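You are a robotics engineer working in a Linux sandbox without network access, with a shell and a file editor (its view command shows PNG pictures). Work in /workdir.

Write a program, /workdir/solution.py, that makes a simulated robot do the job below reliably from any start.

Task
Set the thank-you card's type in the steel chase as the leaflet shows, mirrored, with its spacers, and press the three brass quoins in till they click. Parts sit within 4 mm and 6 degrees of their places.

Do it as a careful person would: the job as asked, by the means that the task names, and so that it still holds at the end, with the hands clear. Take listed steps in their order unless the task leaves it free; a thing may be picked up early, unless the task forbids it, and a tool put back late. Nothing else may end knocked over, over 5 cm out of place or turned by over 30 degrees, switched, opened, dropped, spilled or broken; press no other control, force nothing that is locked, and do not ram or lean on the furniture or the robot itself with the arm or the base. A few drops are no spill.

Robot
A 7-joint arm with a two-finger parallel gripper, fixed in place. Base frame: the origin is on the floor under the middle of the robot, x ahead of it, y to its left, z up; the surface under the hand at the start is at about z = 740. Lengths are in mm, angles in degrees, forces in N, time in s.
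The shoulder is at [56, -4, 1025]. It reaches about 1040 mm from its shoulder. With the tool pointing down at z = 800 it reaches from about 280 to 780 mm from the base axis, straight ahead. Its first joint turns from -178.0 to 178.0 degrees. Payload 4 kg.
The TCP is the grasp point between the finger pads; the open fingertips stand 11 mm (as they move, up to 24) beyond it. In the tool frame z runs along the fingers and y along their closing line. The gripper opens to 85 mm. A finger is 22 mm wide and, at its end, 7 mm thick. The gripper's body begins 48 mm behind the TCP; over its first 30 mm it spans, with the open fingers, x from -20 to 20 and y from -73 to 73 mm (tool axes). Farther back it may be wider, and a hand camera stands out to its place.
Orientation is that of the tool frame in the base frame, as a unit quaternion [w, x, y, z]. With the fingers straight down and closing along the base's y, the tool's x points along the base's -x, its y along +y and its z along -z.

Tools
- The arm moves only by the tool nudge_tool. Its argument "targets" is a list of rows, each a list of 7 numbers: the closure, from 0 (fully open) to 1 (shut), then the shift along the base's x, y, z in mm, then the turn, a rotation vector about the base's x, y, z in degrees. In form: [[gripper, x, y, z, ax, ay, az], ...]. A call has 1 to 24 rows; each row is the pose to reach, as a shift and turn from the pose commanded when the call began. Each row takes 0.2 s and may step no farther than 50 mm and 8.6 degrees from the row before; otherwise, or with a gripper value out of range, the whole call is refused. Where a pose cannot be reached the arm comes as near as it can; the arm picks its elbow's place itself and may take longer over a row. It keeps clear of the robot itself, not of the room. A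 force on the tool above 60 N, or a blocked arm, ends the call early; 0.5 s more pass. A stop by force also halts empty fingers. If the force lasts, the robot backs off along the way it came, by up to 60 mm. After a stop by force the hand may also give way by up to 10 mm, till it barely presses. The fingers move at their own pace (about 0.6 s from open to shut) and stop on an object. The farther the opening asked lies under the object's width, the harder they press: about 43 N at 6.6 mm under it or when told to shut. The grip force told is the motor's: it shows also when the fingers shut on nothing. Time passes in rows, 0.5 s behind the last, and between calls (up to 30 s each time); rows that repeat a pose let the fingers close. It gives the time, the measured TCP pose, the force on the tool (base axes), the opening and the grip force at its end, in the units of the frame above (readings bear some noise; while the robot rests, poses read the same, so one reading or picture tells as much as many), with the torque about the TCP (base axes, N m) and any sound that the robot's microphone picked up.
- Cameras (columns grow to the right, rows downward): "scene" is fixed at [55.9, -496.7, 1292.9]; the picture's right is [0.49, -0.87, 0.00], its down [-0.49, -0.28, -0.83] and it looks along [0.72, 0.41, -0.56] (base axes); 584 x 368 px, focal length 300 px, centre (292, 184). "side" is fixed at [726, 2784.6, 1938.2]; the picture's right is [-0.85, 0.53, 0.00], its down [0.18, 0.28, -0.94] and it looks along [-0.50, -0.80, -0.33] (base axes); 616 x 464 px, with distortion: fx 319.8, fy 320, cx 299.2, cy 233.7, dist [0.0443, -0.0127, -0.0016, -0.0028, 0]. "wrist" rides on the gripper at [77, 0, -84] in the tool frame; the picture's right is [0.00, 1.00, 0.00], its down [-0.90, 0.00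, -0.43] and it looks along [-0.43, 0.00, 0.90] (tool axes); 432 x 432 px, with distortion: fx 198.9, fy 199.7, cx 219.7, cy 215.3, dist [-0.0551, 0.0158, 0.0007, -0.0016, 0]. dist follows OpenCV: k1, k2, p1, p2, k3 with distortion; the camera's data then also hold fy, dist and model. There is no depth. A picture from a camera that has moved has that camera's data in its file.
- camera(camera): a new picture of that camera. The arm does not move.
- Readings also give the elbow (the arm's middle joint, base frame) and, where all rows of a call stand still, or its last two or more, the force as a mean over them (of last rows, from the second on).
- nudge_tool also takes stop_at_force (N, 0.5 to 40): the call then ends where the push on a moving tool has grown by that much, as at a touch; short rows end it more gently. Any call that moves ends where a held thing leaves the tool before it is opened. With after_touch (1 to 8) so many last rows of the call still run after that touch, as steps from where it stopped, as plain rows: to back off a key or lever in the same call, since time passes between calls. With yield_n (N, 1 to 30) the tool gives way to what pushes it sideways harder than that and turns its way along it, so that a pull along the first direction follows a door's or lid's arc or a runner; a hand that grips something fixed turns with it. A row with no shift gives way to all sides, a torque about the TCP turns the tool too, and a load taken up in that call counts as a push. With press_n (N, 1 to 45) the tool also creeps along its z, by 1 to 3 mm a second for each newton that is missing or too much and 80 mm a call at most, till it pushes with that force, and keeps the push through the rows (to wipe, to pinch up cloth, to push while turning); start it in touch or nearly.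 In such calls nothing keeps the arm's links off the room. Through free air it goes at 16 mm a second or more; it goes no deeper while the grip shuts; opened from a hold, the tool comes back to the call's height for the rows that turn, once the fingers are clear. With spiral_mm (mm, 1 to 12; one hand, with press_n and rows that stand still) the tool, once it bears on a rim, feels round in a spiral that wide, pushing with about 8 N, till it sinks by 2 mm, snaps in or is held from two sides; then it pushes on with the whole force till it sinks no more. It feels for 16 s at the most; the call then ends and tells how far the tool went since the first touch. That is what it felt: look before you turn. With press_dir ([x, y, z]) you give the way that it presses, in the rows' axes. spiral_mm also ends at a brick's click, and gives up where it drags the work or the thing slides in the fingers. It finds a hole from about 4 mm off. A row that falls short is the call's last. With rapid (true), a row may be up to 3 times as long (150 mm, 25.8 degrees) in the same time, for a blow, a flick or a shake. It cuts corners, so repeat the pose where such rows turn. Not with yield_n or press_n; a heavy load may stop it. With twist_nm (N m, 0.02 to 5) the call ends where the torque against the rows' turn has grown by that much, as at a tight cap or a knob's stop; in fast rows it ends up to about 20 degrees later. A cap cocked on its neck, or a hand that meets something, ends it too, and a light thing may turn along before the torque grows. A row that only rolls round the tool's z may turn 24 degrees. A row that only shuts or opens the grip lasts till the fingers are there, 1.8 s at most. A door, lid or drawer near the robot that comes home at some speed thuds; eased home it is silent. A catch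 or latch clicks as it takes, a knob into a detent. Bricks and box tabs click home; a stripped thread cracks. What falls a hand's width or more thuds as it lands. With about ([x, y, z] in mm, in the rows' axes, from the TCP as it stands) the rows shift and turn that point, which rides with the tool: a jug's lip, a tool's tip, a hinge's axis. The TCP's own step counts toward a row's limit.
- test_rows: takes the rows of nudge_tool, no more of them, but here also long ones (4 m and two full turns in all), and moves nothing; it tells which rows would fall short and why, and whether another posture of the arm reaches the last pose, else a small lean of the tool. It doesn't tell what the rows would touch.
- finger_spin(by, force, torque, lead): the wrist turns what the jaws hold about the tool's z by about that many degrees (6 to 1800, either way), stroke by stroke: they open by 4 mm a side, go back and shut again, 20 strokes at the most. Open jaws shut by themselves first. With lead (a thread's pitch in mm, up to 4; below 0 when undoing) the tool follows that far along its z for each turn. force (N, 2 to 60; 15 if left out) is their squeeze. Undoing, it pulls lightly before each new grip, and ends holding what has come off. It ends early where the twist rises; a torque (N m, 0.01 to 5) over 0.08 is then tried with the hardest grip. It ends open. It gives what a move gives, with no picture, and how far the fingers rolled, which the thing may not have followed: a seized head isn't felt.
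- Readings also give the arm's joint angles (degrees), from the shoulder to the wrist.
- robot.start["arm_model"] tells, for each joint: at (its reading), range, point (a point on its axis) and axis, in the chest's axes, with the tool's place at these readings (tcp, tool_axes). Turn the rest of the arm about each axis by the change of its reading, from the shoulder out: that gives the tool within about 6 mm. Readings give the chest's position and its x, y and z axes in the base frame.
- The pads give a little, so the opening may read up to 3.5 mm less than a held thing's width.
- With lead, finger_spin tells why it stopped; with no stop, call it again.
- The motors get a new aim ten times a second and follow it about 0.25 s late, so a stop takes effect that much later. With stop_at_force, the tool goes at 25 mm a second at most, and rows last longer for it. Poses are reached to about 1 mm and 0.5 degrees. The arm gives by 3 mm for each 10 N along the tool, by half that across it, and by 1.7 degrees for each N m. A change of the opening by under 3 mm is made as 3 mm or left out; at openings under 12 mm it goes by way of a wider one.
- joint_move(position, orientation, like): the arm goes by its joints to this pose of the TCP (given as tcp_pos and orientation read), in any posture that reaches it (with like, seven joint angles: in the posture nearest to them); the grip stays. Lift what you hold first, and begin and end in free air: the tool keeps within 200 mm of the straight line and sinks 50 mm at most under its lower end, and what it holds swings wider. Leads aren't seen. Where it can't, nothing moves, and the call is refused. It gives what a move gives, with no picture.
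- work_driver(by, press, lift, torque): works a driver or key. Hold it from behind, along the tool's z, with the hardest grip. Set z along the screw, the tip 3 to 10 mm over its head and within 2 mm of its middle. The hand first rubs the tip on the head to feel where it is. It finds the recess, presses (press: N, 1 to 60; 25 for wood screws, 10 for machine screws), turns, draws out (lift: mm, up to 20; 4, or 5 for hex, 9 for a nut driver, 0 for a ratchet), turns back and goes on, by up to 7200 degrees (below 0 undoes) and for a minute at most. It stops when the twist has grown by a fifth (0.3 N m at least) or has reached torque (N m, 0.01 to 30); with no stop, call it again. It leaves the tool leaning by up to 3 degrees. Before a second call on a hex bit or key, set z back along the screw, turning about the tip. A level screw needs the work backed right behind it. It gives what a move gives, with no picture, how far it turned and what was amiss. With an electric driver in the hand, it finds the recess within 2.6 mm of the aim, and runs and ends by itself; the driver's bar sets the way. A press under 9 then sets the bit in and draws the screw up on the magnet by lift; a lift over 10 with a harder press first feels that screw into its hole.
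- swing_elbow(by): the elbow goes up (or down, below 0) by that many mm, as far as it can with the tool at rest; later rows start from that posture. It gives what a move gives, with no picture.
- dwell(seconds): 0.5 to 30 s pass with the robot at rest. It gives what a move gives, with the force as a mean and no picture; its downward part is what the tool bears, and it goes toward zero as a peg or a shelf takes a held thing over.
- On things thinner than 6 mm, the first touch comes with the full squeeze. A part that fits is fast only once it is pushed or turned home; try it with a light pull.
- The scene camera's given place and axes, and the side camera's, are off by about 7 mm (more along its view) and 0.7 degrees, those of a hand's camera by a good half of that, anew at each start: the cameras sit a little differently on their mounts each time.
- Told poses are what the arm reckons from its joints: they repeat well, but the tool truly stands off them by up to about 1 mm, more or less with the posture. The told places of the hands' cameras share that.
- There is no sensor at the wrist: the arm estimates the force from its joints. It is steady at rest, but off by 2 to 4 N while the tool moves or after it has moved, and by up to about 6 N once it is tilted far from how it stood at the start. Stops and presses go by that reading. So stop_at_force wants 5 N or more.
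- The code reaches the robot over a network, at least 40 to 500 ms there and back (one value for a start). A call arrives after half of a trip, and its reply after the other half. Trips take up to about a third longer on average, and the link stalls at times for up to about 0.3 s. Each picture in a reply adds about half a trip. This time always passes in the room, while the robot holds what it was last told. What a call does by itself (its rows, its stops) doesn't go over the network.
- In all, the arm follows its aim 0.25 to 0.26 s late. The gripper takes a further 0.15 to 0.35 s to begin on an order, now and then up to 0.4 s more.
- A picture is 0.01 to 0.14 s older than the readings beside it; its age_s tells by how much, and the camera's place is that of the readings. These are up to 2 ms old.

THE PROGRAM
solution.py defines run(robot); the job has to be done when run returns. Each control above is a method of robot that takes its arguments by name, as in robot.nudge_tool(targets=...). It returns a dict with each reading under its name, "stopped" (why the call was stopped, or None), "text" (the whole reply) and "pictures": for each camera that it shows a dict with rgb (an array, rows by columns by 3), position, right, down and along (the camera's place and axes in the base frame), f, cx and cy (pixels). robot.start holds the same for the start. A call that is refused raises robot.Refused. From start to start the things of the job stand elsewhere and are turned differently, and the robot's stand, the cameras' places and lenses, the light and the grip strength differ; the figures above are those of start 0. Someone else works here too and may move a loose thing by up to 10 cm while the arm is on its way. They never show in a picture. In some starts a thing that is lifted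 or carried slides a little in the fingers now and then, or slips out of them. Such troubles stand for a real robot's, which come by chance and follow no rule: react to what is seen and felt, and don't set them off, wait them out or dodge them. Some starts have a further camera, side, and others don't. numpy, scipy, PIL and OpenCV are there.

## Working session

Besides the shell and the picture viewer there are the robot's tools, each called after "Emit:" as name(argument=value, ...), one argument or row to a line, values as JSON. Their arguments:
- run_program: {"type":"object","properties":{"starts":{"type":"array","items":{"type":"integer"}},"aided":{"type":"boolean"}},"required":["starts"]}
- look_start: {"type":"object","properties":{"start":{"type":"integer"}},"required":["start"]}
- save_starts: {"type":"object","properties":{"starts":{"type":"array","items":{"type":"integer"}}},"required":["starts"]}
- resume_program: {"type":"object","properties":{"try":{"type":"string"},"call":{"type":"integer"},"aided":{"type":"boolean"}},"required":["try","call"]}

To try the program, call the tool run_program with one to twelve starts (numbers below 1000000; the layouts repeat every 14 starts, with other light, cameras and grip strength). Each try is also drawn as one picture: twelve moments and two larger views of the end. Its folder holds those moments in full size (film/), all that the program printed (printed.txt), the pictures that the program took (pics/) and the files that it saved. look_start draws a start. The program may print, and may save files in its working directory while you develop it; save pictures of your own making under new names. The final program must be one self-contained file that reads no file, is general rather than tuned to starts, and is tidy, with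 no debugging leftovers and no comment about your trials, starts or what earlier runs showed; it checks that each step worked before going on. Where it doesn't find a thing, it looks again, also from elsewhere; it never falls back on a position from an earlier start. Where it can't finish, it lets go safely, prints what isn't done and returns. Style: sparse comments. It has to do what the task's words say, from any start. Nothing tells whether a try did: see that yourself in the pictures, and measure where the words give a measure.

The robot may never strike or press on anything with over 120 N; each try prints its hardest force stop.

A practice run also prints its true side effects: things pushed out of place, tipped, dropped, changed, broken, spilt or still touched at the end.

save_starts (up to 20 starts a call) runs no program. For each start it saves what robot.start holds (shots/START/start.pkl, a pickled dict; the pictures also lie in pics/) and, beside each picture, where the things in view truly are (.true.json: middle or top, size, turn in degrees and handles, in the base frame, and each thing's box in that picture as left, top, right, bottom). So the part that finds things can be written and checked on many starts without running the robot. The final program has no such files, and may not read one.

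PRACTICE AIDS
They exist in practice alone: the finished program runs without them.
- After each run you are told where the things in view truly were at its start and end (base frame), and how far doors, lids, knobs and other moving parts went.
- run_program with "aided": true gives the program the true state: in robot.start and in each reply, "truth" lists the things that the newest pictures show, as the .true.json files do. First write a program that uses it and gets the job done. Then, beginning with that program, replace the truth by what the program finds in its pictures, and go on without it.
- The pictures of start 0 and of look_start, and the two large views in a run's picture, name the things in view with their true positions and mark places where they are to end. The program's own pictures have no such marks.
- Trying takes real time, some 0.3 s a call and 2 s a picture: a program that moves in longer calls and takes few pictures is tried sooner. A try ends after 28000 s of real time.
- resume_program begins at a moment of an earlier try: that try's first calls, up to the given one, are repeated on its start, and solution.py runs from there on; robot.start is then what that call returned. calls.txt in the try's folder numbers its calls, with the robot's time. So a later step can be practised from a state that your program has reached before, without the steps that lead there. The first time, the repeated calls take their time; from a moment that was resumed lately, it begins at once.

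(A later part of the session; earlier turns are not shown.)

```bash
cd /workdir && ls -la . src runs && cat src/a_model.py
```

```text
.:
total 42476
drwxr-xr-x  8 agent agent     4096 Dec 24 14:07 .
drwxr-xr-x 22 root  root      4096 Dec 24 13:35 ..
-rw-r--r--  1 agent agent     2249 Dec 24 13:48 base.py
-rw-r--r--  1 agent agent     1367 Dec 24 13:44 geo.py
-rw-r--r--  1 agent agent 43395315 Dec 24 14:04 glyphs.pkl
-rw-r--r--  1 agent agent      664 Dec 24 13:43 mont.py
drwxr-xr-x  2 agent agent     4096 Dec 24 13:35 pics
drwxr-xr-x 14 agent agent     4096 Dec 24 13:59 runs
drwxr-xr-x 16 agent agent     4096 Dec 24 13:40 shots
-rw-r--r--  1 agent agent     3399 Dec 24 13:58 solution.py
drwxr-xr-x  2 agent agent     4096 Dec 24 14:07 src
drwxr-xr-x  3 agent agent     4096 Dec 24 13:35 start0
-rw-r--r--  1 agent agent      949 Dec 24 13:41 t1.py
-rw-r--r--  1 agent agent      641 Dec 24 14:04 t10.py
-rw-r--r--  1 agent agent      816 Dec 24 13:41 t2.py
-rw-r--r--  1 agent agent      563 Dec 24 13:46 t3.py
-rw-r--r--  1 agent agent      647 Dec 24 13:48 t4.py
-rw-r--r--  1 agent agent      399 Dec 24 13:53 t5.py
-rw-r--r--  1 agent agent      758 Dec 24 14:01 t6.py
-rw-r--r--  1 agent agent      616 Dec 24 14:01 t7.py
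-rw-r--r--  1 agent agent     2567 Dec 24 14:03 t8.py
-rw-r--r--  1 agent agent     2675 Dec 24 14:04 t9.py
-rw-r--r--  1 agent agent     2047 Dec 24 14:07 tv.py
drwxr-xr-x  2 agent agent     4096 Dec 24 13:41 v
-rw-r--r--  1 agent agent     3354 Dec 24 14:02 vis0.py

runs:
total 56
drwxr-xr-x 14 agent agent 4096 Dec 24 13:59 .
drwxr-xr-x  8 agent agent 4096 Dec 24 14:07 ..
drwxr-xr-x  3 agent agent 4096 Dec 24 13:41 002_start1
drwxr-xr-x  4 agent agent 4096 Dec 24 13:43 003_start0
drwxr-xr-x  4 agent agent 4096 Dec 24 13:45 004_start0
drwxr-xr-x  4 agent agent 4096 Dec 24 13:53 005_start0
drwxr-xr-x  4 agent agent 4096 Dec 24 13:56 006_start0
drwxr-xr-x  4 agent agent 4096 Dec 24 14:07 007_start1
drwxr-xr-x  4 agent agent 4096 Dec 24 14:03 007_start2
drwxr-xr-x  4 agent agent 4096 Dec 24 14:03 007_start3
drwxr-xr-x  4 agent agent 4096 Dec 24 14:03 007_start4
drwxr-xr-x  4 agent agent 4096 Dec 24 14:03 007_start5
drwxr-xr-x  4 agent agent 4096 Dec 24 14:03 007_start6
drwxr-xr-x  4 agent agent 4096 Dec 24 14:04 007_start7

src:
total 36
drwxr-xr-x 2 agent agent  4096 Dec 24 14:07 .
drwxr-xr-x 8 agent agent  4096 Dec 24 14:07 ..
-rw-r--r-- 1 agent agent  6015 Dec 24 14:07 a_model.py
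-rw-r--r-- 1 agent agent 19435 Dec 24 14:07 b_vision.py
"""Sets the thank-you card's type in the chase and locks it with the three quoins.

Lengths are in mm, angles in degrees. A part's frame has its origin under its middle and z up.
The chase's frame has x to the right and y up as in the leaflet's view from above.
"""
from dataclasses import dataclass
from functools import lru_cache

import cv2
import numpy as np
from scipy.optimize import least_squares
from scipy.spatial.transform import Rotation

UP = np.array([0.0, 0.0, 1.0])


def turn(axis, degrees):
    return Rotation.from_euler(axis, degrees, degrees=True).as_matrix()


def wrap(angle, period=360):
    return (angle + period / 2) % period - period / 2


def along(heading):
    return np.array([np.cos(np.radians(heading)), np.sin(np.radians(heading)), 0.0])


def frame(origin=(0, 0, 0), rotation=None):
    m = np.eye(4)
    m[:3, 3] = origin
    if rotation is not None:
        m[:3, :3] = rotation
    return m


def flat(x, y, z, yaw):
    return frame((x, y, z), turn("z", yaw))


def apply(m, points):
    return np.asarray(points, float) @ m[:3, :3].T + m[:3, 3]


def inverse(m):
    return np.linalg.inv(m)


def yaw_of(m):
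    return np.degrees(np.arctan2(m[1, 0], m[0, 0]))


def grid(xs, ys, zs):
    return np.stack(np.meshgrid(xs, ys, zs, indexing="ij"), -1).reshape(-1, 3).astype(float)


# ---------------------------------------------------------------- the parts and the form

def arc(x, y, radius, start, end):
    return [(x + radius * np.cos(a), y + radius * np.sin(a)) for a in np.radians(np.linspace(start, end, 7))]


def mirrored(half):
    return half + [(-x, y) for x, y in half[::-1]]


def turned(half):
    return half + [(-x, -y) for x, y in half]


@dataclass(frozen=True, eq=False)
class Kind:
    name: str
    family: str
    size: tuple
    period: int = 180   # the part looks the same after this turn
    marks: tuple = ()   # outline of the glyph or knob, then of its hole
    mark_height: float = 0.0

    @property
    def height(self):
        return max(self.size[2], self.mark_height)


def type_block(name, width, period, *marks):
    return Kind(name, "type", (width, 42.0, 22.0), period, marks, 22.8)


TYPE = {kind.name: kind for kind in (
    type_block("T", 27, 360, mirrored([(3.5, -17.5), (3.5, 11), (11.3, 11), (11.3, 17.5)])),
    type_block("H", 32, 180, turned([(6.6, -3.2), (6.6, -17.5), (13.6, -17.5), (13.6, 17.5), (6.6, 17.5), (6.6, 3.2)])),
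    type_block("A", 33, 360, mirrored([(5.9, -10.2), (8.1, -17.5), (14.7, -17.5), (4, 17.5)]),
               [(3.7, -3.7), (0, 8), (-3.7, -3.7)]),
    type_block("N", 30, 180, turned([(6, 3.2), (6, -17.5), (12.8, -17.5), (12.8, 17.5), (5.4, 17.5)])),
    type_block("K", 28, 360, [(5, -17.5), (12, -17.5), (12, 17.5), (5, 17.5), (5, 6.5), (-3.5, 17.5), (-12, 17.5),
                              (-1.3, 3.3), (-11.8, -17.5), (-4.2, -17.5), (3.4, -3.2), (5, -5.3)]),
    type_block("Y", 32, 360, mirrored([(3.5, -17.5), (3.5, -2.7), (14.4, 17.5), (7, 17.5), (0.1, 5.3)])),
    type_block("O", 31, 180, turned(arc(0, 4.4, 13.1, 0, 180)), turned(arc(0, 4.4, 6.4, 0, 180))),
    type_block("U", 29, 360, arc(0, -5.1, 12.4, 180, 360) + [(12.4, 17.5), (5.4, 17.5)]
               + arc(0, -5.2, 5.4, 360, 180) + [(-5.4, 17.5), (-12.4, 17.5)]),
    type_block("heart", 29, 360, mirrored([(0.1, -10.3), (7.7, -3), (11.6, 2), (12, 6), (10, 9.4), (6.5, 10.9),
                                           (3, 10), (0.1, 7.4)])),
)}
WIDE_DARK = Kind("wide dark spacer", "spacer", (166.0, 25.0, 15.0))
NARROW_DARK = Kind("narrow dark spacer", "spacer", (166.0, 17.0, 15.0))
WIDE_PALE = Kind("wide pale spacer", "spacer", (151.0, 34.0, 15.0))
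NARROW_PALE = Kind("narrow pale spacer", "spacer", (151.0, 17.0, 15.0))
KNOB = (28.0, 12.0)
QUOIN = Kind("quoin", "quoin", (56.0, 22.0, 15.0), 180,
             (turned([(KNOB[0] / 2, -KNOB[1] / 2), (KNOB[0] / 2, KNOB[1] / 2)]),), 23.0)
SPACERS = (WIDE_DARK, NARROW_DARK, WIDE_PALE, NARROW_PALE)

FLOOR, RIM = 4.0, 19.0
OUTER = (126.8, 106.6)
LEFT, RIGHT, TOP, BOTTOM = -104.8, 103.0, 84.7, -82.6
NOTCH_DEPTH, NOTCH_HALF = 8.6, 28.5
FOOT_NOTCHES, SIDE_NOTCH = (-44.0, 36.2), 1.05
POCKET = ([(LEFT, TOP), (LEFT, BOTTOM)]
          + [(x + s * NOTCH_HALF, BOTTOM - d * NOTCH_DEPTH) for x in FOOT_NOTCHES
             for s, d in ((-1, 0), (-1, 1), (1, 1), (1, 0))]
          + [(RIGHT, BOTTOM)]
          + [(RIGHT + d * NOTCH_DEPTH, SIDE_NOTCH + s * NOTCH_HALF) for s, d in ((-1, 0), (-1, 1), (1, 1), (1, 0))]
          + [(RIGHT, TOP)])


@dataclass(eq=False)
class Slot:
    kind: Kind
    x: float
    y: float
    yaw: float = 0.0
    beside_type: bool = False   # a finger has to fit between this spacer and the taller type

    @property
    def pose(self):
        return flat(self.x, self.y, FLOOR, self.yaw)


def line_of_type(names, y):
    """A line is given as it prints, and is set from right to left."""
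    slots, x = [], -79.5
    for name in names[::-1]:
        width = TYPE[name].size[0] + 0.2
        slots.append(Slot(TYPE[name], x + width / 2, y))
        x += width
    return slots


FORM = ([Slot(WIDE_DARK, -92.1, 1.05, 90), Slot(WIDE_PALE, -4.0, 67.5)]
        + line_of_type("THANK", 29.3)
        + [Slot(NARROW_PALE, -4.0, -0.4, beside_type=True)]
        + line_of_type(["heart", "Y", "O", "U", "heart"], -30.1)
        + [Slot(NARROW_PALE, -4.0, -59.8, beside_type=True), Slot(NARROW_DARK, 80.3, 1.05, 90, beside_type=True)]
        + [Slot(QUOIN, x, -79.9) for x in FOOT_NOTCHES] + [Slot(QUOIN, 100.3, SIDE_NOTCH, 90)])


@dataclass(eq=False)
class Part:
    kind: Kind
    pose: np.ndarray
    score: float = 0.0
    distance: float = 0.0   # from the camera that saw it

    @property
    def at(self):
        return self.pose[:3, 3]

    def gap_to(self, points):
        """Horizontal distance of points from the part's outline, below 0 inside."""
        q = np.abs(apply(inverse(self.pose), points)[..., :2]) - np.array(self.kind.size[:2]) / 2
        return np.linalg.norm(np.maximum(q, 0), axis=-1) + np.minimum(q.max(-1), 0)
```

```bash
cd /workdir && cat src/b_vision.py
```

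```text
# ---------------------------------------------------------------- seeing

CAMERA_AT = np.array([76.8, 0.0, -85.3])
CAMERA_AXES = np.array([[0, 1, 0], [-0.902, 0, -0.431], [-0.431, 0, 0.902]])


def fingertip(opening):
    """How far the fingertips stand beyond the TCP."""
    return float(np.interp(opening, [0, 17, 30, 42, 53, 64, 75, 85], [23.7, 23.9, 23.2, 22.1, 20.3, 17.9, 14.7, 10.8]))


class View:
    """A wrist picture as colour ratios against the green mat, which shadow and glare hardly change."""

    def __init__(self, picture, opening, mount):
        self.picture = picture
        r, g, b = cv2.split(cv2.GaussianBlur(picture["rgb"].astype(np.float32), (0, 0), 0.6))
        total = r + g + b + 30
        red, yellow = (r - g) / total, (g - b) / total
        mat = (red < -0.035) & (yellow > -0.005) & (yellow < 0.08) & (total > 200)
        red0, yellow0 = (np.median(red[mat]), np.median(yellow[mat])) if mat.sum() > 2000 else (-0.075, 0.025)
        red, yellow = red - np.float32(red0), yellow - np.float32(yellow0)
        self.channel = {"red": red, "yellow": yellow, "warm": red + yellow / 2, "blue": -yellow,
                        "light": 0.3 * total / np.median(total[:250])}
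        self.remount(mount)
        self.clear = self.not_hidden_by_hand(opening, mount)

    def not_hidden_by_hand(self, opening, mount):
        clear = np.ones(self.picture["rgb"].shape[:2], np.uint8)
        y, z = opening / 2, fingertip(opening)
        finger = 11, [(y, z), (y + 7, z), (y + 14, z - 12), (y, z - 38), (y + 14, z - 38)]
        links = 16, [(y - 1, z - 36), (y + 25, z - 36), (y + 60, z - 55), (5, -55), (90, -55)]
        for half, outline in (finger, links):
            for side in (-1, 1):
                corners = np.array([(x, side * v, w) for x in (-half, half) for v, w in outline])
                pixels = self.pixel((corners - CAMERA_AT) @ CAMERA_AXES.T - mount[:3])
                cv2.fillConvexPoly(clear, cv2.convexHull(np.int32(pixels.round())), 0)
        clear[int(0.8 * len(clear)):] = 0
        margin = 9 if mount.any() else 17
        clear = cv2.erode(clear, np.ones((margin, margin), np.uint8))
        clear[:3], clear[:, :3], clear[:, -3:] = 0, 0, 0
        return clear

    def placement(self, mount):
        p = self.picture
        axes = np.array([p["right"], p["down"], p["along"]])
        return p["position"] + mount[:3] @ axes, Rotation.from_rotvec(mount[3:], degrees=True).as_matrix() @ axes

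    def remount(self, mount):
        self.eye, self.axes = self.placement(mount)

    def pixel(self, local):
        p = self.picture
        depth = np.maximum(local[..., 2], 1)
        x, y = np.clip(local[..., 0] / depth, -2, 2), np.clip(local[..., 1] / depth, -2, 2)
        k1, k2, p1, p2, k3 = p.get("dist", np.zeros(5))
        r2 = x * x + y * y
        radial = 1 + r2 * (k1 + r2 * (k2 + r2 * k3))
        u = x * radial + 2 * p1 * x * y + p2 * (r2 + 2 * x * x)
        v = y * radial + 2 * p2 * x * y + p1 * (r2 + 2 * y * y)
        return np.stack([p["f"] * u + p["cx"], p.get("fy", p["f"]) * v + p["cy"]], -1)

    def project(self, points, mount=None):
        eye, axes = (self.eye, self.axes) if mount is None else self.placement(mount)
        return self.pixel((points - eye) @ axes.T)

    def read(self, name, pixels):
        uv = pixels.astype(np.float32).reshape(len(pixels), -1, 2)
        image, how = (self.clear, cv2.INTER_NEAREST) if name == "clear" else (self.channel[name], cv2.INTER_LINEAR)
        return cv2.remap(image, uv[..., 0], uv[..., 1], how).reshape(pixels.shape[:-1])

    def sees(self, points):
        return self.read("clear", self.project(points)) > 0

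    def pixel_size(self, point):
        return np.linalg.norm(point - self.eye) / self.picture["f"]

    def plan(self, xs, ys, z):
        """Pixels of a level grid (rows along y), and which of them are in sight."""
        points = grid(xs, ys, [z]).reshape(len(xs), len(ys), 3).transpose(1, 0, 2)
        pixels = self.project(points)
        steep = np.linalg.norm(points[..., :2] - self.eye[:2], axis=-1) < 1.6 * (self.eye[2] - z)
        return pixels, (self.read("clear", pixels) > 0) & steep

    def match(self, edges, pose, name, reach):
        """Looks across each edge point for the steepest fall of a channel."""
        points = apply(pose, edges[:, :3])
        at = self.project(points)
        tangent = self.project(points + edges[:, 3:6] @ pose[:3, :3].T) - at
        tangent /= np.linalg.norm(tangent, axis=1, keepdims=True) + 1e-9
        normal = tangent[:, ::-1] * [1, -1]
        normal *= np.sign(((self.project(points + edges[:, 6:9] @ pose[:3, :3].T) - at) * normal).sum(1))[:, None]
        steps = np.arange(-reach - 1.5, reach + 1.6, 0.5)
        line = at[:, None] + steps[:, None] * normal[:, None]
        profile = sum(self.read(name, line + k * tangent[:, None]) for k in (-1, 0, 1)) / 3
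        fall = (profile[:, :-4] + profile[:, 1:-3] - profile[:, 3:-1] - profile[:, 4:]) / 2
        steps = steps[2:-2]
        best = 1 + np.argmax(fall[:, 1:-1] * (1 - 0.3 * (steps[1:-1] / reach) ** 2), 1)
        a, b, c = (fall[np.arange(len(at)), best + k] for k in (-1, 0, 1))
        offset = steps[best] + 0.5 * np.clip((a - c) / np.minimum(2 * (a - 2 * b + c), -1e-9), -1, 1)
        seen = self.read("clear", at) > 0
        return Match(self, edges[:, :3], at + offset[:, None] * normal, normal, offset, seen, seen & (b > 0.014))


@dataclass
class Match:
    view: View
    points: np.ndarray
    pixels: np.ndarray
    normals: np.ndarray
    offsets: np.ndarray
    seen: np.ndarray
    found: np.ndarray

    def errors(self, pose, mount=None):
        k = self.found
        return ((self.view.project(apply(pose, self.points[k]), mount) - self.pixels[k]) * self.normals[k]).sum(1)

    def hits(self, tolerance=1.2):
        return self.found & (np.abs(self.offsets) < tolerance)


def edge_points(a, b, normal, step):
    """Rows of point, tangent and the direction in which the channel falls."""
    length = np.linalg.norm(b - a)
    tangent = (b - a) / length
    margin = min(2.0, length / 2)
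    spots = np.linspace(margin, length - margin, max(1, int(round((length - 2 * margin) / step)) + 1))
    return np.hstack([a + spots[:, None] * tangent, np.tile([*tangent, *normal], (len(spots), 1))])


def polygon_edges(outline, z, step, outward=True):
    corners = np.array([(x, y, z) for x, y in outline], float)
    sign = np.sign(cv2.contourArea(np.float32(corners[:, :2]), True)) * (1 if outward else -1)
    return np.vstack([edge_points(a, b, sign * np.cross(b - a, UP) / np.linalg.norm(b - a), step)
                      for a, b in zip(corners, np.roll(corners, -1, 0)) if np.linalg.norm(b - a) > 2.5])


def silhouette(size, eye):
    half = np.array(size) / 2
    eye = eye - half * UP
    rows = []
    for k, i, j in ((0, 1, 2), (1, 2, 0), (2, 0, 1)):
        for si, sj in ((-1, -1), (-1, 1), (1, -1), (1, 1)):
            faces_i, faces_j = si * eye[i] > half[i], sj * eye[j] > half[j]
            if faces_i != faces_j:
                ei, ej, ek = np.eye(3)[[i, j, k]]
                middle = half * (UP + si * ei + sj * ej)
                normal = si * ei if faces_i else sj * ej
                rows.append(edge_points(middle - half * ek, middle + half * ek, normal, 2.5 if half[k] < 40 else 6))
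    return np.vstack(rows)


@lru_cache(None)
def mark_edges(kind):
    return np.vstack([polygon_edges(m, kind.mark_height, 2.5, i == 0) for i, m in enumerate(kind.marks)])


def mark_channel(kind):
    return "red" if kind.name == "heart" else "blue"


def fit(match_all, pose_of, start, reaches, prior):
    """Alternates between finding edges and moving the model onto them."""
    values = np.array(start, float)
    for reach in reaches:
        matches = match_all(pose_of(values), reach)
        for _ in range(3):
            def errors(v):
                pose = pose_of(v)
                return np.concatenate([m.errors(pose) for m in matches])
            e = errors(values)
            if len(e) < 8:
                return values
            slope = np.stack([(errors(values + d) - e) / 0.05 for d in 0.05 * np.eye(len(values))], 1)
            weighted = slope.T / (1 + (3 * e / reach) ** 2)
            values -= np.linalg.solve(weighted @ slope + np.diag(prior), weighted @ e + prior * (values - start))
    return values


def match_part(view, kind, pose, reach, outline=True):
    matches = []
    if outline or not kind.marks:
        matches.append(view.match(silhouette(kind.size, apply(inverse(pose), view.eye)), pose, "warm", reach))
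    if kind.marks:
        matches.append(view.match(mark_edges(kind), pose, mark_channel(kind), reach))
    return matches


def fit_flat(view, kind, pose, reaches=(3, 2, 1.5), outline=True):
    def pose_of(v):
        return pose @ flat(v[0], v[1], 0, v[2])
    return pose_of(fit(lambda p, reach: match_part(view, kind, p, reach, outline), pose_of, np.zeros(3), reaches,
                       np.full(3, 0.02)))


def draw(polygons, half, step, yaw=0.0):
    """Polygons as a soft mask on a square grid round the origin (rows along y)."""
    n = 2 * int(half / step) + 1
    image = np.zeros((4 * n, 4 * n), np.float32)
    for i, polygon in enumerate(polygons):
        corners = np.array(polygon) @ turn("z", yaw)[:2, :2].T * 4 / step + 2 * n - 0.5
        cv2.fillPoly(image, [np.int32(corners.round())], float(i == 0))
    return cv2.resize(image, (n, n), interpolation=cv2.INTER_AREA)


def rectangle(length, width):
    return turned([(length / 2, -width / 2), (length / 2, width / 2)])


def mark_likeness(view, kind, pose):
    mark = cv2.GaussianBlur(draw(kind.marks, 30, 1.0), (0, 0), 0.4 + 0.8 * view.pixel_size(pose[:3, 3]))
    points = grid(np.arange(-30, 31), np.arange(-30, 31), [kind.mark_height])
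    keep = (np.abs(points[:, :2]) <= np.array(kind.size[:2]) / 2 - 1).all(1)
    pixels = view.project(apply(pose, points[keep]))
    seen = view.read("clear", pixels) > 0
    if seen.mean() < 0.3:
        return 0.0
    values, wanted = view.read(mark_channel(kind), pixels)[seen], mark.T.ravel()[keep][seen]
    if values.std() < 0.008 or wanted.std() < 0.05:
        return 0.0
    return float(np.corrcoef(values, wanted)[0, 1])


def face_colour(view, kind, pose):
    length, width, height = kind.size
    points = grid(np.linspace(4 - length / 2, length / 2 - 4, 30), np.linspace(4 - width / 2, width / 2 - 4, 4), [height])
    pixels = view.project(apply(pose, points))
    pixels = pixels[view.read("clear", pixels) > 0]
    return (view.read("warm", pixels), view.read("yellow", pixels)) if len(pixels) > 10 else (np.zeros(1), np.zeros(1))


def judge(view, kind, pose, outline=True):
    """From 0 to 1: how well the picture bears out this part at this pose."""
    if kind.marks and not outline:
        return mark_likeness(view, kind, pose)
    match = match_part(view, kind, pose, 2)[0]
    hits, seen = match.hits(max(1.0, 0.9 / view.pixel_size(pose[:3, 3]))), match.seen
    if seen.mean() < (0.7 if outline else 0.3):
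        return 0.0
    support = hits.sum() / seen.sum()
    if kind.marks:
        return mark_likeness(view, kind, pose) * min(1.0, 0.4 + 0.75 * support)
    warm, yellow = face_colour(view, kind, pose)
    if (np.median(yellow) > 0.018) != (kind in (WIDE_PALE, NARROW_PALE)):
        return 0.0
    ends = [seen & (side * match.points[:, 0] > kind.size[0] / 2 - 0.1) for side in (-1, 1)]
    ends = [hits[end].mean() for end in ends if end.sum() > 2]
    return (warm > 0.07).mean() * (0.65 * support + 0.35 * (np.mean(ends) if ends else 0))


@lru_cache(None)
def filters(kind, yaw, step):
    """Zero-mean filters for the outline and the marks of a part."""
    length, width = kind.size[:2]
    half = np.hypot(length, width) / 2 + 5
    face = draw([rectangle(length, width)], half, step, yaw)
    ring = draw([rectangle(length + 9, width + 9)], half, step, yaw) - face
    outline = face / face.sum() - ring / ring.sum()
    if not kind.marks:
        return outline, None
    mark = draw(kind.marks, half, step, yaw)
    pattern = mark - face * mark.sum() / face.sum()
    return outline, pattern * 0.03 * np.sqrt(1 / face.sum()) / np.linalg.norm(pattern) * 60


def guesses(view, kind, centre, span, yaws, base):
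    """The pose within span of centre at which the filters answer most strongly."""
    step = 1.5 if kind.marks else 2.0
    n = len(filters(kind, 0, step)[0]) // 2
    nx, ny = (n + int(s / step) for s in span)
    xs, ys = centre[0] + step * np.arange(-nx, nx + 1), centre[1] + step * np.arange(-ny, ny + 1)
    pixels, seen = view.plan(xs, ys, base + kind.size[2])
    warm = np.clip(view.read("warm", pixels), 0.03, 0.1) * seen
    marks = view.read(mark_channel(kind), view.plan(xs, ys, base + kind.height)[0]) * seen
    best = (-np.inf, None)
    for yaw in yaws:
        outline, pattern = filters(kind, int(yaw) % kind.period, step)
        answer = cv2.matchTemplate(warm, outline, cv2.TM_CCORR)
        if pattern is not None:
            answer += cv2.matchTemplate(marks, pattern, cv2.TM_CCORR)
        _, value, _, (i, j) = cv2.minMaxLoc(answer)
        if value > best[0]:
            best = (value, flat(xs[i + n], ys[j + n], base, yaw))
    return best


def identify(view, spots, base):
    """The part that best explains a blob, given as the x and y of its cells."""
    (x, y), sides, angle = cv2.minAreaRect(np.float32(spots))
    long, short = max(sides), min(sides)
    angle += 90 * (sides[1] > sides[0])
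    middle, span = (spots.min(0) + spots.max(0)) / 2, np.ptp(spots, axis=0) / 2
    trials = []
    if long > 90:
        near = short < 48
        yaws = 2 * round(angle / 2) + np.arange(-4, 5, 2) if near else np.arange(0, 180, 4)
        trials += [(k, guesses(view, k, middle, span, yaws, base)[1]) for k in SPACERS]
    if long < 90 or short > 30 or long > 185:
        small = [(k, *guesses(view, k, middle, np.maximum(span - 8, 6), range(0, k.period, 10), base))
                 for k in (*TYPE.values(), QUOIN)]
        small.sort(key=lambda s: -s[1])
        trials += [(k, pose) for k, _, pose in small[:4]]
    parts = []
    for kind, pose in trials:
        pose = fit_flat(view, kind, pose)
        parts.append(Part(kind, pose, judge(view, kind, pose), np.linalg.norm(view.eye - pose[:3, 3])))
    return max(parts, key=lambda p: p.score)


def find_parts(view, table, allowed):
    """All parts that the view shows; allowed tells for points whether a loose part may lie there."""
    step = 2.0
    reach = 1.6 * (view.eye[2] - table)
    xs, ys = (np.arange(c - reach, c + reach, step) for c in view.eye[:2])
    pixels, seen = view.plan(xs, ys, table + 15)
    cells = np.stack([*np.meshgrid(xs, ys), np.full(seen.shape, table + 15)], -1)
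    mask = np.uint8(seen & ((view.read("warm", pixels) > 0.085) | (view.read("red", pixels) > 0.1)))
    mask = cv2.morphologyEx(mask, cv2.MORPH_OPEN, np.ones((2, 2), np.uint8))
    mask = cv2.morphologyEx(mask, cv2.MORPH_CLOSE, cv2.getStructuringElement(cv2.MORPH_ELLIPSE, (5, 5)))
    mask[mask > 0] = allowed(cells[mask > 0])
    parts = []
    for _ in range(3):
        mask = cv2.morphologyEx(mask, cv2.MORPH_OPEN, cv2.getStructuringElement(cv2.MORPH_ELLIPSE, (5, 5)))
        count, labels = cv2.connectedComponents(mask)
        for label in range(1, count):
            blob = labels == label
            spots = cells[blob]
            part = identify(view, spots[:, :2], table) if 450 < len(spots) * step ** 2 < 16000 else None
            if part is None or part.score < 0.62 or any(p.gap_to(part.at) < 3 for p in parts):
                mask[blob] = 0
                continue
            parts.append(part)
            mask[blob] = part.gap_to(spots) > 6
    return parts


CHASE_OUTLINE = polygon_edges(rectangle(2 * OUTER[0], 2 * OUTER[1]), RIM, 5, outward=False)
CHASE_POCKET = polygon_edges(POCKET, RIM, 4, outward=False)


def match_chase(view, pose, reach, filled=()):
    """The outline against the mat, and the pocket's rim where its dark wall shows."""
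    eye = apply(inverse(pose), view.eye)
    outline = CHASE_OUTLINE * [1, 1, 1, 1, 1, 1, -1, -1, -1]
    bare = ((eye - CHASE_POCKET[:, :3]) * CHASE_POCKET[:, 6:]).sum(1) > 0.12 * eye[2]
    for slot in filled:
        bare &= Part(slot.kind, slot.pose).gap_to(CHASE_POCKET[:, :3]) > 8
    matches = [view.match(outline, pose, "red", reach)]
    if bare.any():
        matches.append(view.match(CHASE_POCKET[bare], pose, "light", reach))
    return matches


def share_found(matches):
    return sum(m.hits().sum() for m in matches) / max(60, sum(m.seen.sum() for m in matches))


def fit_chase(view, pose, filled=(), reaches=(4, 2, 1.5)):
    def pose_of(v):
        return pose @ flat(v[0], v[1], 0, v[2])
    pose = pose_of(fit(lambda p, reach: match_chase(view, p, reach, filled), pose_of, np.zeros(3), reaches,
                       np.full(3, 0.2)))
    return pose, share_found(match_chase(view, pose, 2, filled))


def is_mat(view, pixels):
    return (view.read("red", pixels) < 0.028) & (view.read("yellow", pixels) > -0.035)


def search_chase(views, table):
    """The pose, but for a half turn, at which a steel frame lies within mat."""
    step = 4.0
    xs, ys = np.arange(120, 1000, step), np.arange(-800, 800, step)
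    votes, count = np.zeros((2, len(ys), len(xs)), np.float32), 0
    for view in views:
        pixels, seen = view.plan(xs, ys, table + RIM)
        red, yellow = view.read("red", pixels), view.read("yellow", pixels)
        votes += seen * np.array([(red > 0.028) & (red < 0.1) & (yellow < -0.02), is_mat(view, pixels)])
        count = count + seen
    steel, mat = np.float32(votes / np.maximum(count, 1))
    best = (-np.inf, None)
    for yaw in range(0, 180, 3):
        outer = draw([rectangle(2 * OUTER[0], 2 * OUTER[1])], 190, step, yaw)
        walls = outer - draw([rectangle(2 * OUTER[0] - 36, 2 * OUTER[1] - 36)], 190, step, yaw)
        ring = draw([rectangle(2 * OUTER[0] + 36, 2 * OUTER[1] + 36)], 190, step, yaw) - outer
        answer = (cv2.matchTemplate(steel - mat, walls / walls.sum(), cv2.TM_CCORR)
                  + cv2.matchTemplate(mat - steel, ring / ring.sum(), cv2.TM_CCORR))
        _, value, _, (i, j) = cv2.minMaxLoc(answer)
        if value > best[0]:
            best = (value, flat(xs[i + len(ring) // 2], ys[j + len(ring) // 2], table, yaw))
    return best[1] if best[0] > 0.8 else None


def calibrate(views, chase, mount, table=None, reaches=(9, 6, 3, 2, 1.5)):
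    """Finds how the camera sits on its mount, and the chase, from views of the empty chase."""
    values = np.array([*chase[:3, 3], yaw_of(chase), *mount])
    expected = np.array([0, 0, chase[2, 3] if table is None else table, 0, 0, 0, 0, 0, 0, 0])
    weights = np.array([0, 0, 0.3 if table is None else 100, 0, 0.3, 0.3, 0.3, 2, 2, 2])
    for reach in (*reaches, None):
        for view in views:
            view.remount(values[4:])
        matches = [m for view in views for m in match_chase(view, flat(*values[:4]), reach or 2)]
        if reach:
            def errors(v):
                return np.concatenate([m.errors(flat(*v[:4]), v[4:]) for m in matches])
            def weighted(v, w=1 / np.hypot(1, 3 * errors(values) / reach)):
                return np.concatenate([w * errors(v), weights * (v - expected)])
            values = least_squares(weighted, values, x_scale="jac").x
    return flat(*values[:4]), values[4:], share_found(matches)
```

```bash
cd /workdir && cat base.py geo.py mont.py tv.py; cat solution.py
```

```text
import numpy as np, cv2, pickle
from scipy.spatial.transform import Rotation as Rot
def rz(a): return Rot.from_euler('z',a,degrees=True).as_matrix()
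def ry(a): return Rot.from_euler('y',a,degrees=True).as_matrix()
def rx(a): return Rot.from_euler('x',a,degrees=True).as_matrix()
def qmat(q): return Rot.from_quat([q[1],q[2],q[3],q[0]]).as_matrix()
def tool(h,t=0): return rz(h)@ry(-t)@np.diag([1.,-1,-1])
def wrap(a): return (a+180)%360-180
def az(p): return np.degrees(np.arctan2(p[1],p[0]-60))
LOG=open('dev.txt','w')
def dbg(*a): print(*a,file=LOG,flush=True)
class Arm:
    def __init__(s,robot):
        s.r=robot; s.last=robot.start; s.g=0; s.log=[]
    def jm(s,p,h,t=0):
        R=tool(h,t); q=Rot.from_matrix(R).as_quat()
        s.last=s.r.joint_move(position=[float(x) for x in p],orientation=[float(q[3]),*map(float,q[:3])],like=[az(p),20,0,90,0,70,wrap(h-az(p))])
        s.p,s.h,s.t=np.array(p,float),h,t; s.say('jm')
    def say(s,n):
        L=s.last
        dbg(n,np.round(s.p,1),s.h,s.t,'->',L['tcp_pos'],'F',L['wrist_force'],'w',L['width'],L['grip_force'],L['stopped'],'ae',round(np.degrees(Rot.from_matrix(qmat(L['orientation'])@tool(s.h,s.t).T).magnitude()),2),L['joint angles'],L['time'])
    def go(s,p=None,h=None,t=None,g=None,step=45,hold=0,**kw):
        p=s.p if p is None else np.array(p,float); t=s.t if t is None else t; g=s.g if g is None else g
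        h=s.h if h is None else az(p)+wrap(h-az(p))
        n=max(1,int(np.ceil(max(np.linalg.norm(p-s.p)/step,np.hypot(h-s.h,t-s.t)/8.3))))
        W=[(s.p+(p-s.p)*k/n,tool(s.h+(h-s.h)*k/n,s.t+(t-s.t)*k/n)) for k in range(n+1)]+[(p,tool(h,t))]*hold
        s.p,s.h,s.t,s.g=p,h,t,g
        for i in range(0,len(W)-1,20):
            p0,R0=W[i]
            rows=[[g,*(q-p0),*Rot.from_matrix(R@R0.T).as_rotvec(degrees=True)] for q,R in W[i+1:i+21]]
            s.last=s.r.nudge_tool(targets=[[float(x) for x in r] for r in rows],**kw)
            if s.last['stopped']:
                s.say('stop'); dbg([l for l in s.last['text'].split('\n') if not l.startswith(('chest','joint','elbow','orient'))]); s.p=np.array(s.last['tcp_pos']);return s.last
        s.say('go'); return s.last
    def pic(s,name='wrist'):
        r=s.r.camera(camera=name); s.log.append(r); return r
import cv2,numpy as np,json
def Kof(c): return np.array([[c['f'],0,c['cx']],[0,c.get('fy',c['f']),c['cy']],[0,0,1.]])
def ray(c,u,v):
    p=cv2.undistortPoints(np.array([[[u,v]]],float),Kof(c),np.array(c.get('dist',[0]*5),float))[0,0]
    return np.array(c['position'],float),p[0]*np.array(c['right'])+p[1]*np.array(c['down'])+np.array(c['along'])
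def hit(c,u,v,z):
    o,d=ray(c,u,v); return o+d*(z-o[2])/d[2]
def tri(rs):
    A=0;b=0
    for o,d in rs:
        d=d/np.linalg.norm(d);M=np.eye(3)-np.outer(d,d);A=A+M;b=b+M@o
    return np.linalg.solve(A,b)
def load(f):
    c=json.load(open(f.replace('.png','.json'))); c['rgb']=cv2.imread(f)[:,:,::-1].copy()
    for k in ('position','right','down','along'): c[k]=np.array(c[k])
    return c
def proj(c,P):
    P=np.asarray(P,float); Q=(P-c['position'])@np.array([c['right'],c['down'],c['along']]).T
    x=Q[...,0]/Q[...,2];y=Q[...,1]/Q[...,2];k1,k2,p1,p2,k3=c.get('dist',[0]*5)
    r2=x*x+y*y;g=1+r2*(k1+r2*(k2+r2*k3))
    return np.stack([c['f']*(x*g+2*p1*x*y+p2*(r2+2*x*x))+c['cx'],c.get('fy',c['f'])*(y*g+p1*(r2+2*y*y)+2*p2*x*y)+c['cy']],-1)
def rect(c,o,ex,ey,w,h,res):
    u,v=np.meshgrid(np.arange(int(w/res))*res,np.arange(int(h/res))*res)
    P=np.array(o)+u[...,None]*np.array(ex)+v[...,None]*np.array(ey)
    m=proj(c,P).astype(np.float32)
    return cv2.remap(c['rgb'],m[...,0],m[...,1],cv2.INTER_CUBIC)
import sys,cv2,numpy as np
def mont(files,out,cols=3,scale=1.5,rot=False):
    ims=[cv2.imread(f) if isinstance(f,str) else f for f in files]
    ims=[cv2.resize(i[::-1,::-1] if rot else i,None,fx=scale,fy=scale,interpolation=cv2.INTER_CUBIC) for i in ims]
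    h=max(i.shape[0] for i in ims); w=max(i.shape[1] for i in ims)
    ims=[cv2.copyMakeBorder(i,0,h-i.shape[0],0,w-i.shape[1],0) for i in ims]
    while len(ims)%cols: ims.append(np.zeros_like(ims[0]))
    cv2.imwrite(out,np.vstack([np.hstack(ims[i:i+cols]) for i in range(0,len(ims),cols)]))
if __name__=='__main__':
    mont(sys.argv[5:],sys.argv[1],int(sys.argv[2]),float(sys.argv[3]),int(sys.argv[4]))
import sys,glob,json,time
exec(open('src/a_model.py').read()+open('src/b_vision.py').read())
from geo import load
np.set_printoptions(precision=2,suppress=True,linewidth=200)
def tname(k): return k.name if k.family=='spacer' else 'heart ornament' if k.name=='heart' else f'letter {k.name.lower()} type'
if __name__=='__main__':
  for st in map(int,sys.argv[1:]):
    t0=time.time()
    V=[View(load(f),85,np.zeros(6)) for f in sorted(glob.glob(f'runs/007_start{st}/pics/*wrist.png'))[1:]]
    T=json.load(open(f'runs/007_start{st}/truth.json'))
    c=search_chase(V[:8],740)
    R=[calibrate(V[8:12],c@flat(0,0,0,a),np.zeros(6)) for a in (0,180)]
    c,m,q=max(R,key=lambda r:r[2]);print(st,'chase',c[:3,3],yaw_of(c).round(2),T[0]['centre'],T[0]['yaw'],m,[r[2].round(2) for r in R],round(time.time()-t0,1))
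    c,m,q=calibrate(V[8:12],c,m,740,(2,1.5));np.save(f'runs/007_start{st}/m.npy',m)
    V=[View(v.picture,85,m) for v in V]
    best={};t0=time.time();errs=[]
    for i,v in enumerate(V):
        for p in find_parts(v,740,lambda P:np.ones(len(P),bool)):
            t=min(T,key=lambda t:np.linalg.norm(t['centre'][:2]-p.at[:2]));d=np.linalg.norm(t['centre'][:2]-p.at[:2])
            if p.kind is QUOIN and d>25: best.setdefault(('q',round(p.at[0]/40),round(p.at[1]/40)),[]).append(round(p.score,2));continue
            a=wrap(yaw_of(p.pose)-t['yaw'],p.kind.period)
            if t['name']!=tname(p.kind) or d>3 or abs(a)>3: print('   BAD',i,p.kind.name,p.at,round(p.score,2),round(p.distance),t['name'],round(d,1),round(a,1))
            else:
                errs.append((d,abs(a),p.score))
                if i<8: best.setdefault((t['name'],*t['centre']),[]).append(round(p.score,2))
    print('   missing',[t['name'] for t in T[1:] if (t['name'],*t['centre']) not in best],'quoins',[(k[1:],np.array(v)) for k,v in best.items() if k[0]=='q'])
    print('   min best',min(max(v) for v in best.values()),'min n',min(len(v) for v in best.values()),np.percentile(errs,[5,50,95],axis=0).T.ravel(),'s/view',round((time.time()-t0)/len(V),2))
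import numpy as np, cv2, pickle
from scipy.spatial.transform import Rotation as Rot
def rz(a): return Rot.from_euler('z',a,degrees=True).as_matrix()
def ry(a): return Rot.from_euler('y',a,degrees=True).as_matrix()
def rx(a): return Rot.from_euler('x',a,degrees=True).as_matrix()
def qmat(q): return Rot.from_quat([q[1],q[2],q[3],q[0]]).as_matrix()
def tool(h,t=0): return rz(h)@ry(-t)@np.diag([1.,-1,-1])
def wrap(a): return (a+180)%360-180
def az(p): return np.degrees(np.arctan2(p[1],p[0]-60))
LOG=open('dev.txt','w')
def dbg(*a): print(*a,file=LOG,flush=True)
class Arm:
    def __init__(s,robot):
        s.r=robot; s.last=robot.start; s.g=0; s.log=[]
    def jm(s,p,h,t=0):
        R=tool(h,t); q=Rot.from_matrix(R).as_quat()
        s.last=s.r.joint_move(position=[float(x) for x in p],orientation=[float(q[3]),*map(float,q[:3])],like=[az(p),20,0,90,0,70,wrap(h-az(p))])
        s.p,s.h,s.t=np.array(p,float),h,t; s.say('jm')
    def say(s,n):
        L=s.last
        dbg(n,np.round(s.p,1),s.h,s.t,'->',L['tcp_pos'],'F',L['wrist_force'],'w',L['width'],L['grip_force'],L['stopped'],'ae',round(np.degrees(Rot.from_matrix(qmat(L['orientation'])@tool(s.h,s.t).T).magnitude()),2),L['joint angles'],L['time'])
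    def go(s,p=None,h=None,t=None,g=None,step=45,hold=0,**kw):
        p=s.p if p is None else np.array(p,float); t=s.t if t is None else t; g=s.g if g is None else g
        h=s.h if h is None else az(p)+wrap(h-az(p))
        n=max(1,int(np.ceil(max(np.linalg.norm(p-s.p)/step,np.hypot(h-s.h,t-s.t)/8.3))))
        W=[(s.p+(p-s.p)*k/n,tool(s.h+(h-s.h)*k/n,s.t+(t-s.t)*k/n)) for k in range(n+1)]+[(p,tool(h,t))]*hold
        s.p,s.h,s.t,s.g=p,h,t,g
        for i in range(0,len(W)-1,20):
            p0,R0=W[i]
            rows=[[g,*(q-p0),*Rot.from_matrix(R@R0.T).as_rotvec(degrees=True)] for q,R in W[i+1:i+21]]
            s.last=s.r.nudge_tool(targets=[[float(x) for x in r] for r in rows],**kw)
            if s.last['stopped']:
                s.say('stop'); dbg([l for l in s.last['text'].split('\n') if not l.startswith(('chest','joint','elbow','orient'))]); s.p=np.array(s.last['tcp_pos']);return s.last
        s.say('go'); return s.last
    def pic(s,name='wrist'):
        r=s.r.camera(camera=name); s.log.append(r); return r
import json
def run(robot):
    a=Arm(robot)
    T={}
    def note(r):
        for t in r.get('truth',[]): T[(t['name'],tuple(t['centre']))]=t
    note(robot.start)
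    a.jm([450,0,1000],0,10)
    def view(P,d,h,t=0):
        a.go(np.array([P[0],P[1],740+d])-tool(h,t)@np.array([77,0,-84]),h,t); note(a.pic())
    pol=lambda r,z:(60+r*np.cos(np.radians(z)),r*np.sin(np.radians(z)))
    for z in (18,55): view(pol(430,z),300,z,10)
    for z in (42,14,-14,-42): view(pol(680,z),300,z,25)
    for z in (-55,-18): view(pol(430,z),300,z,10)
    c=[t for t in T.values() if 'chase' in t['name']][0]
    z=az(c['centre'])
    for h,t,d in ((z-110,10,230),(z-40,0,170),(z+20,20,260),(z+110,5,200)): view(c['centre'],d,h,t)
    near=[t for t in T.values() if ('type' in t['name'] or 'heart' in t['name']) and np.hypot(t['centre'][0]-60,t['centre'][1])<700]
    near.sort(key=lambda t:t['centre'][1])
    for t in near[:7]:
        h=az(t['centre'])+(t['yaw']-az(t['centre'])+90)%180-90
        a.go([t['centre'][0]-35*np.cos(np.radians(h)),t['centre'][1]-35*np.sin(np.radians(h)),810],h,0);note(a.pic())
    json.dump(list(T.values()),open('truth.json','w'))
```

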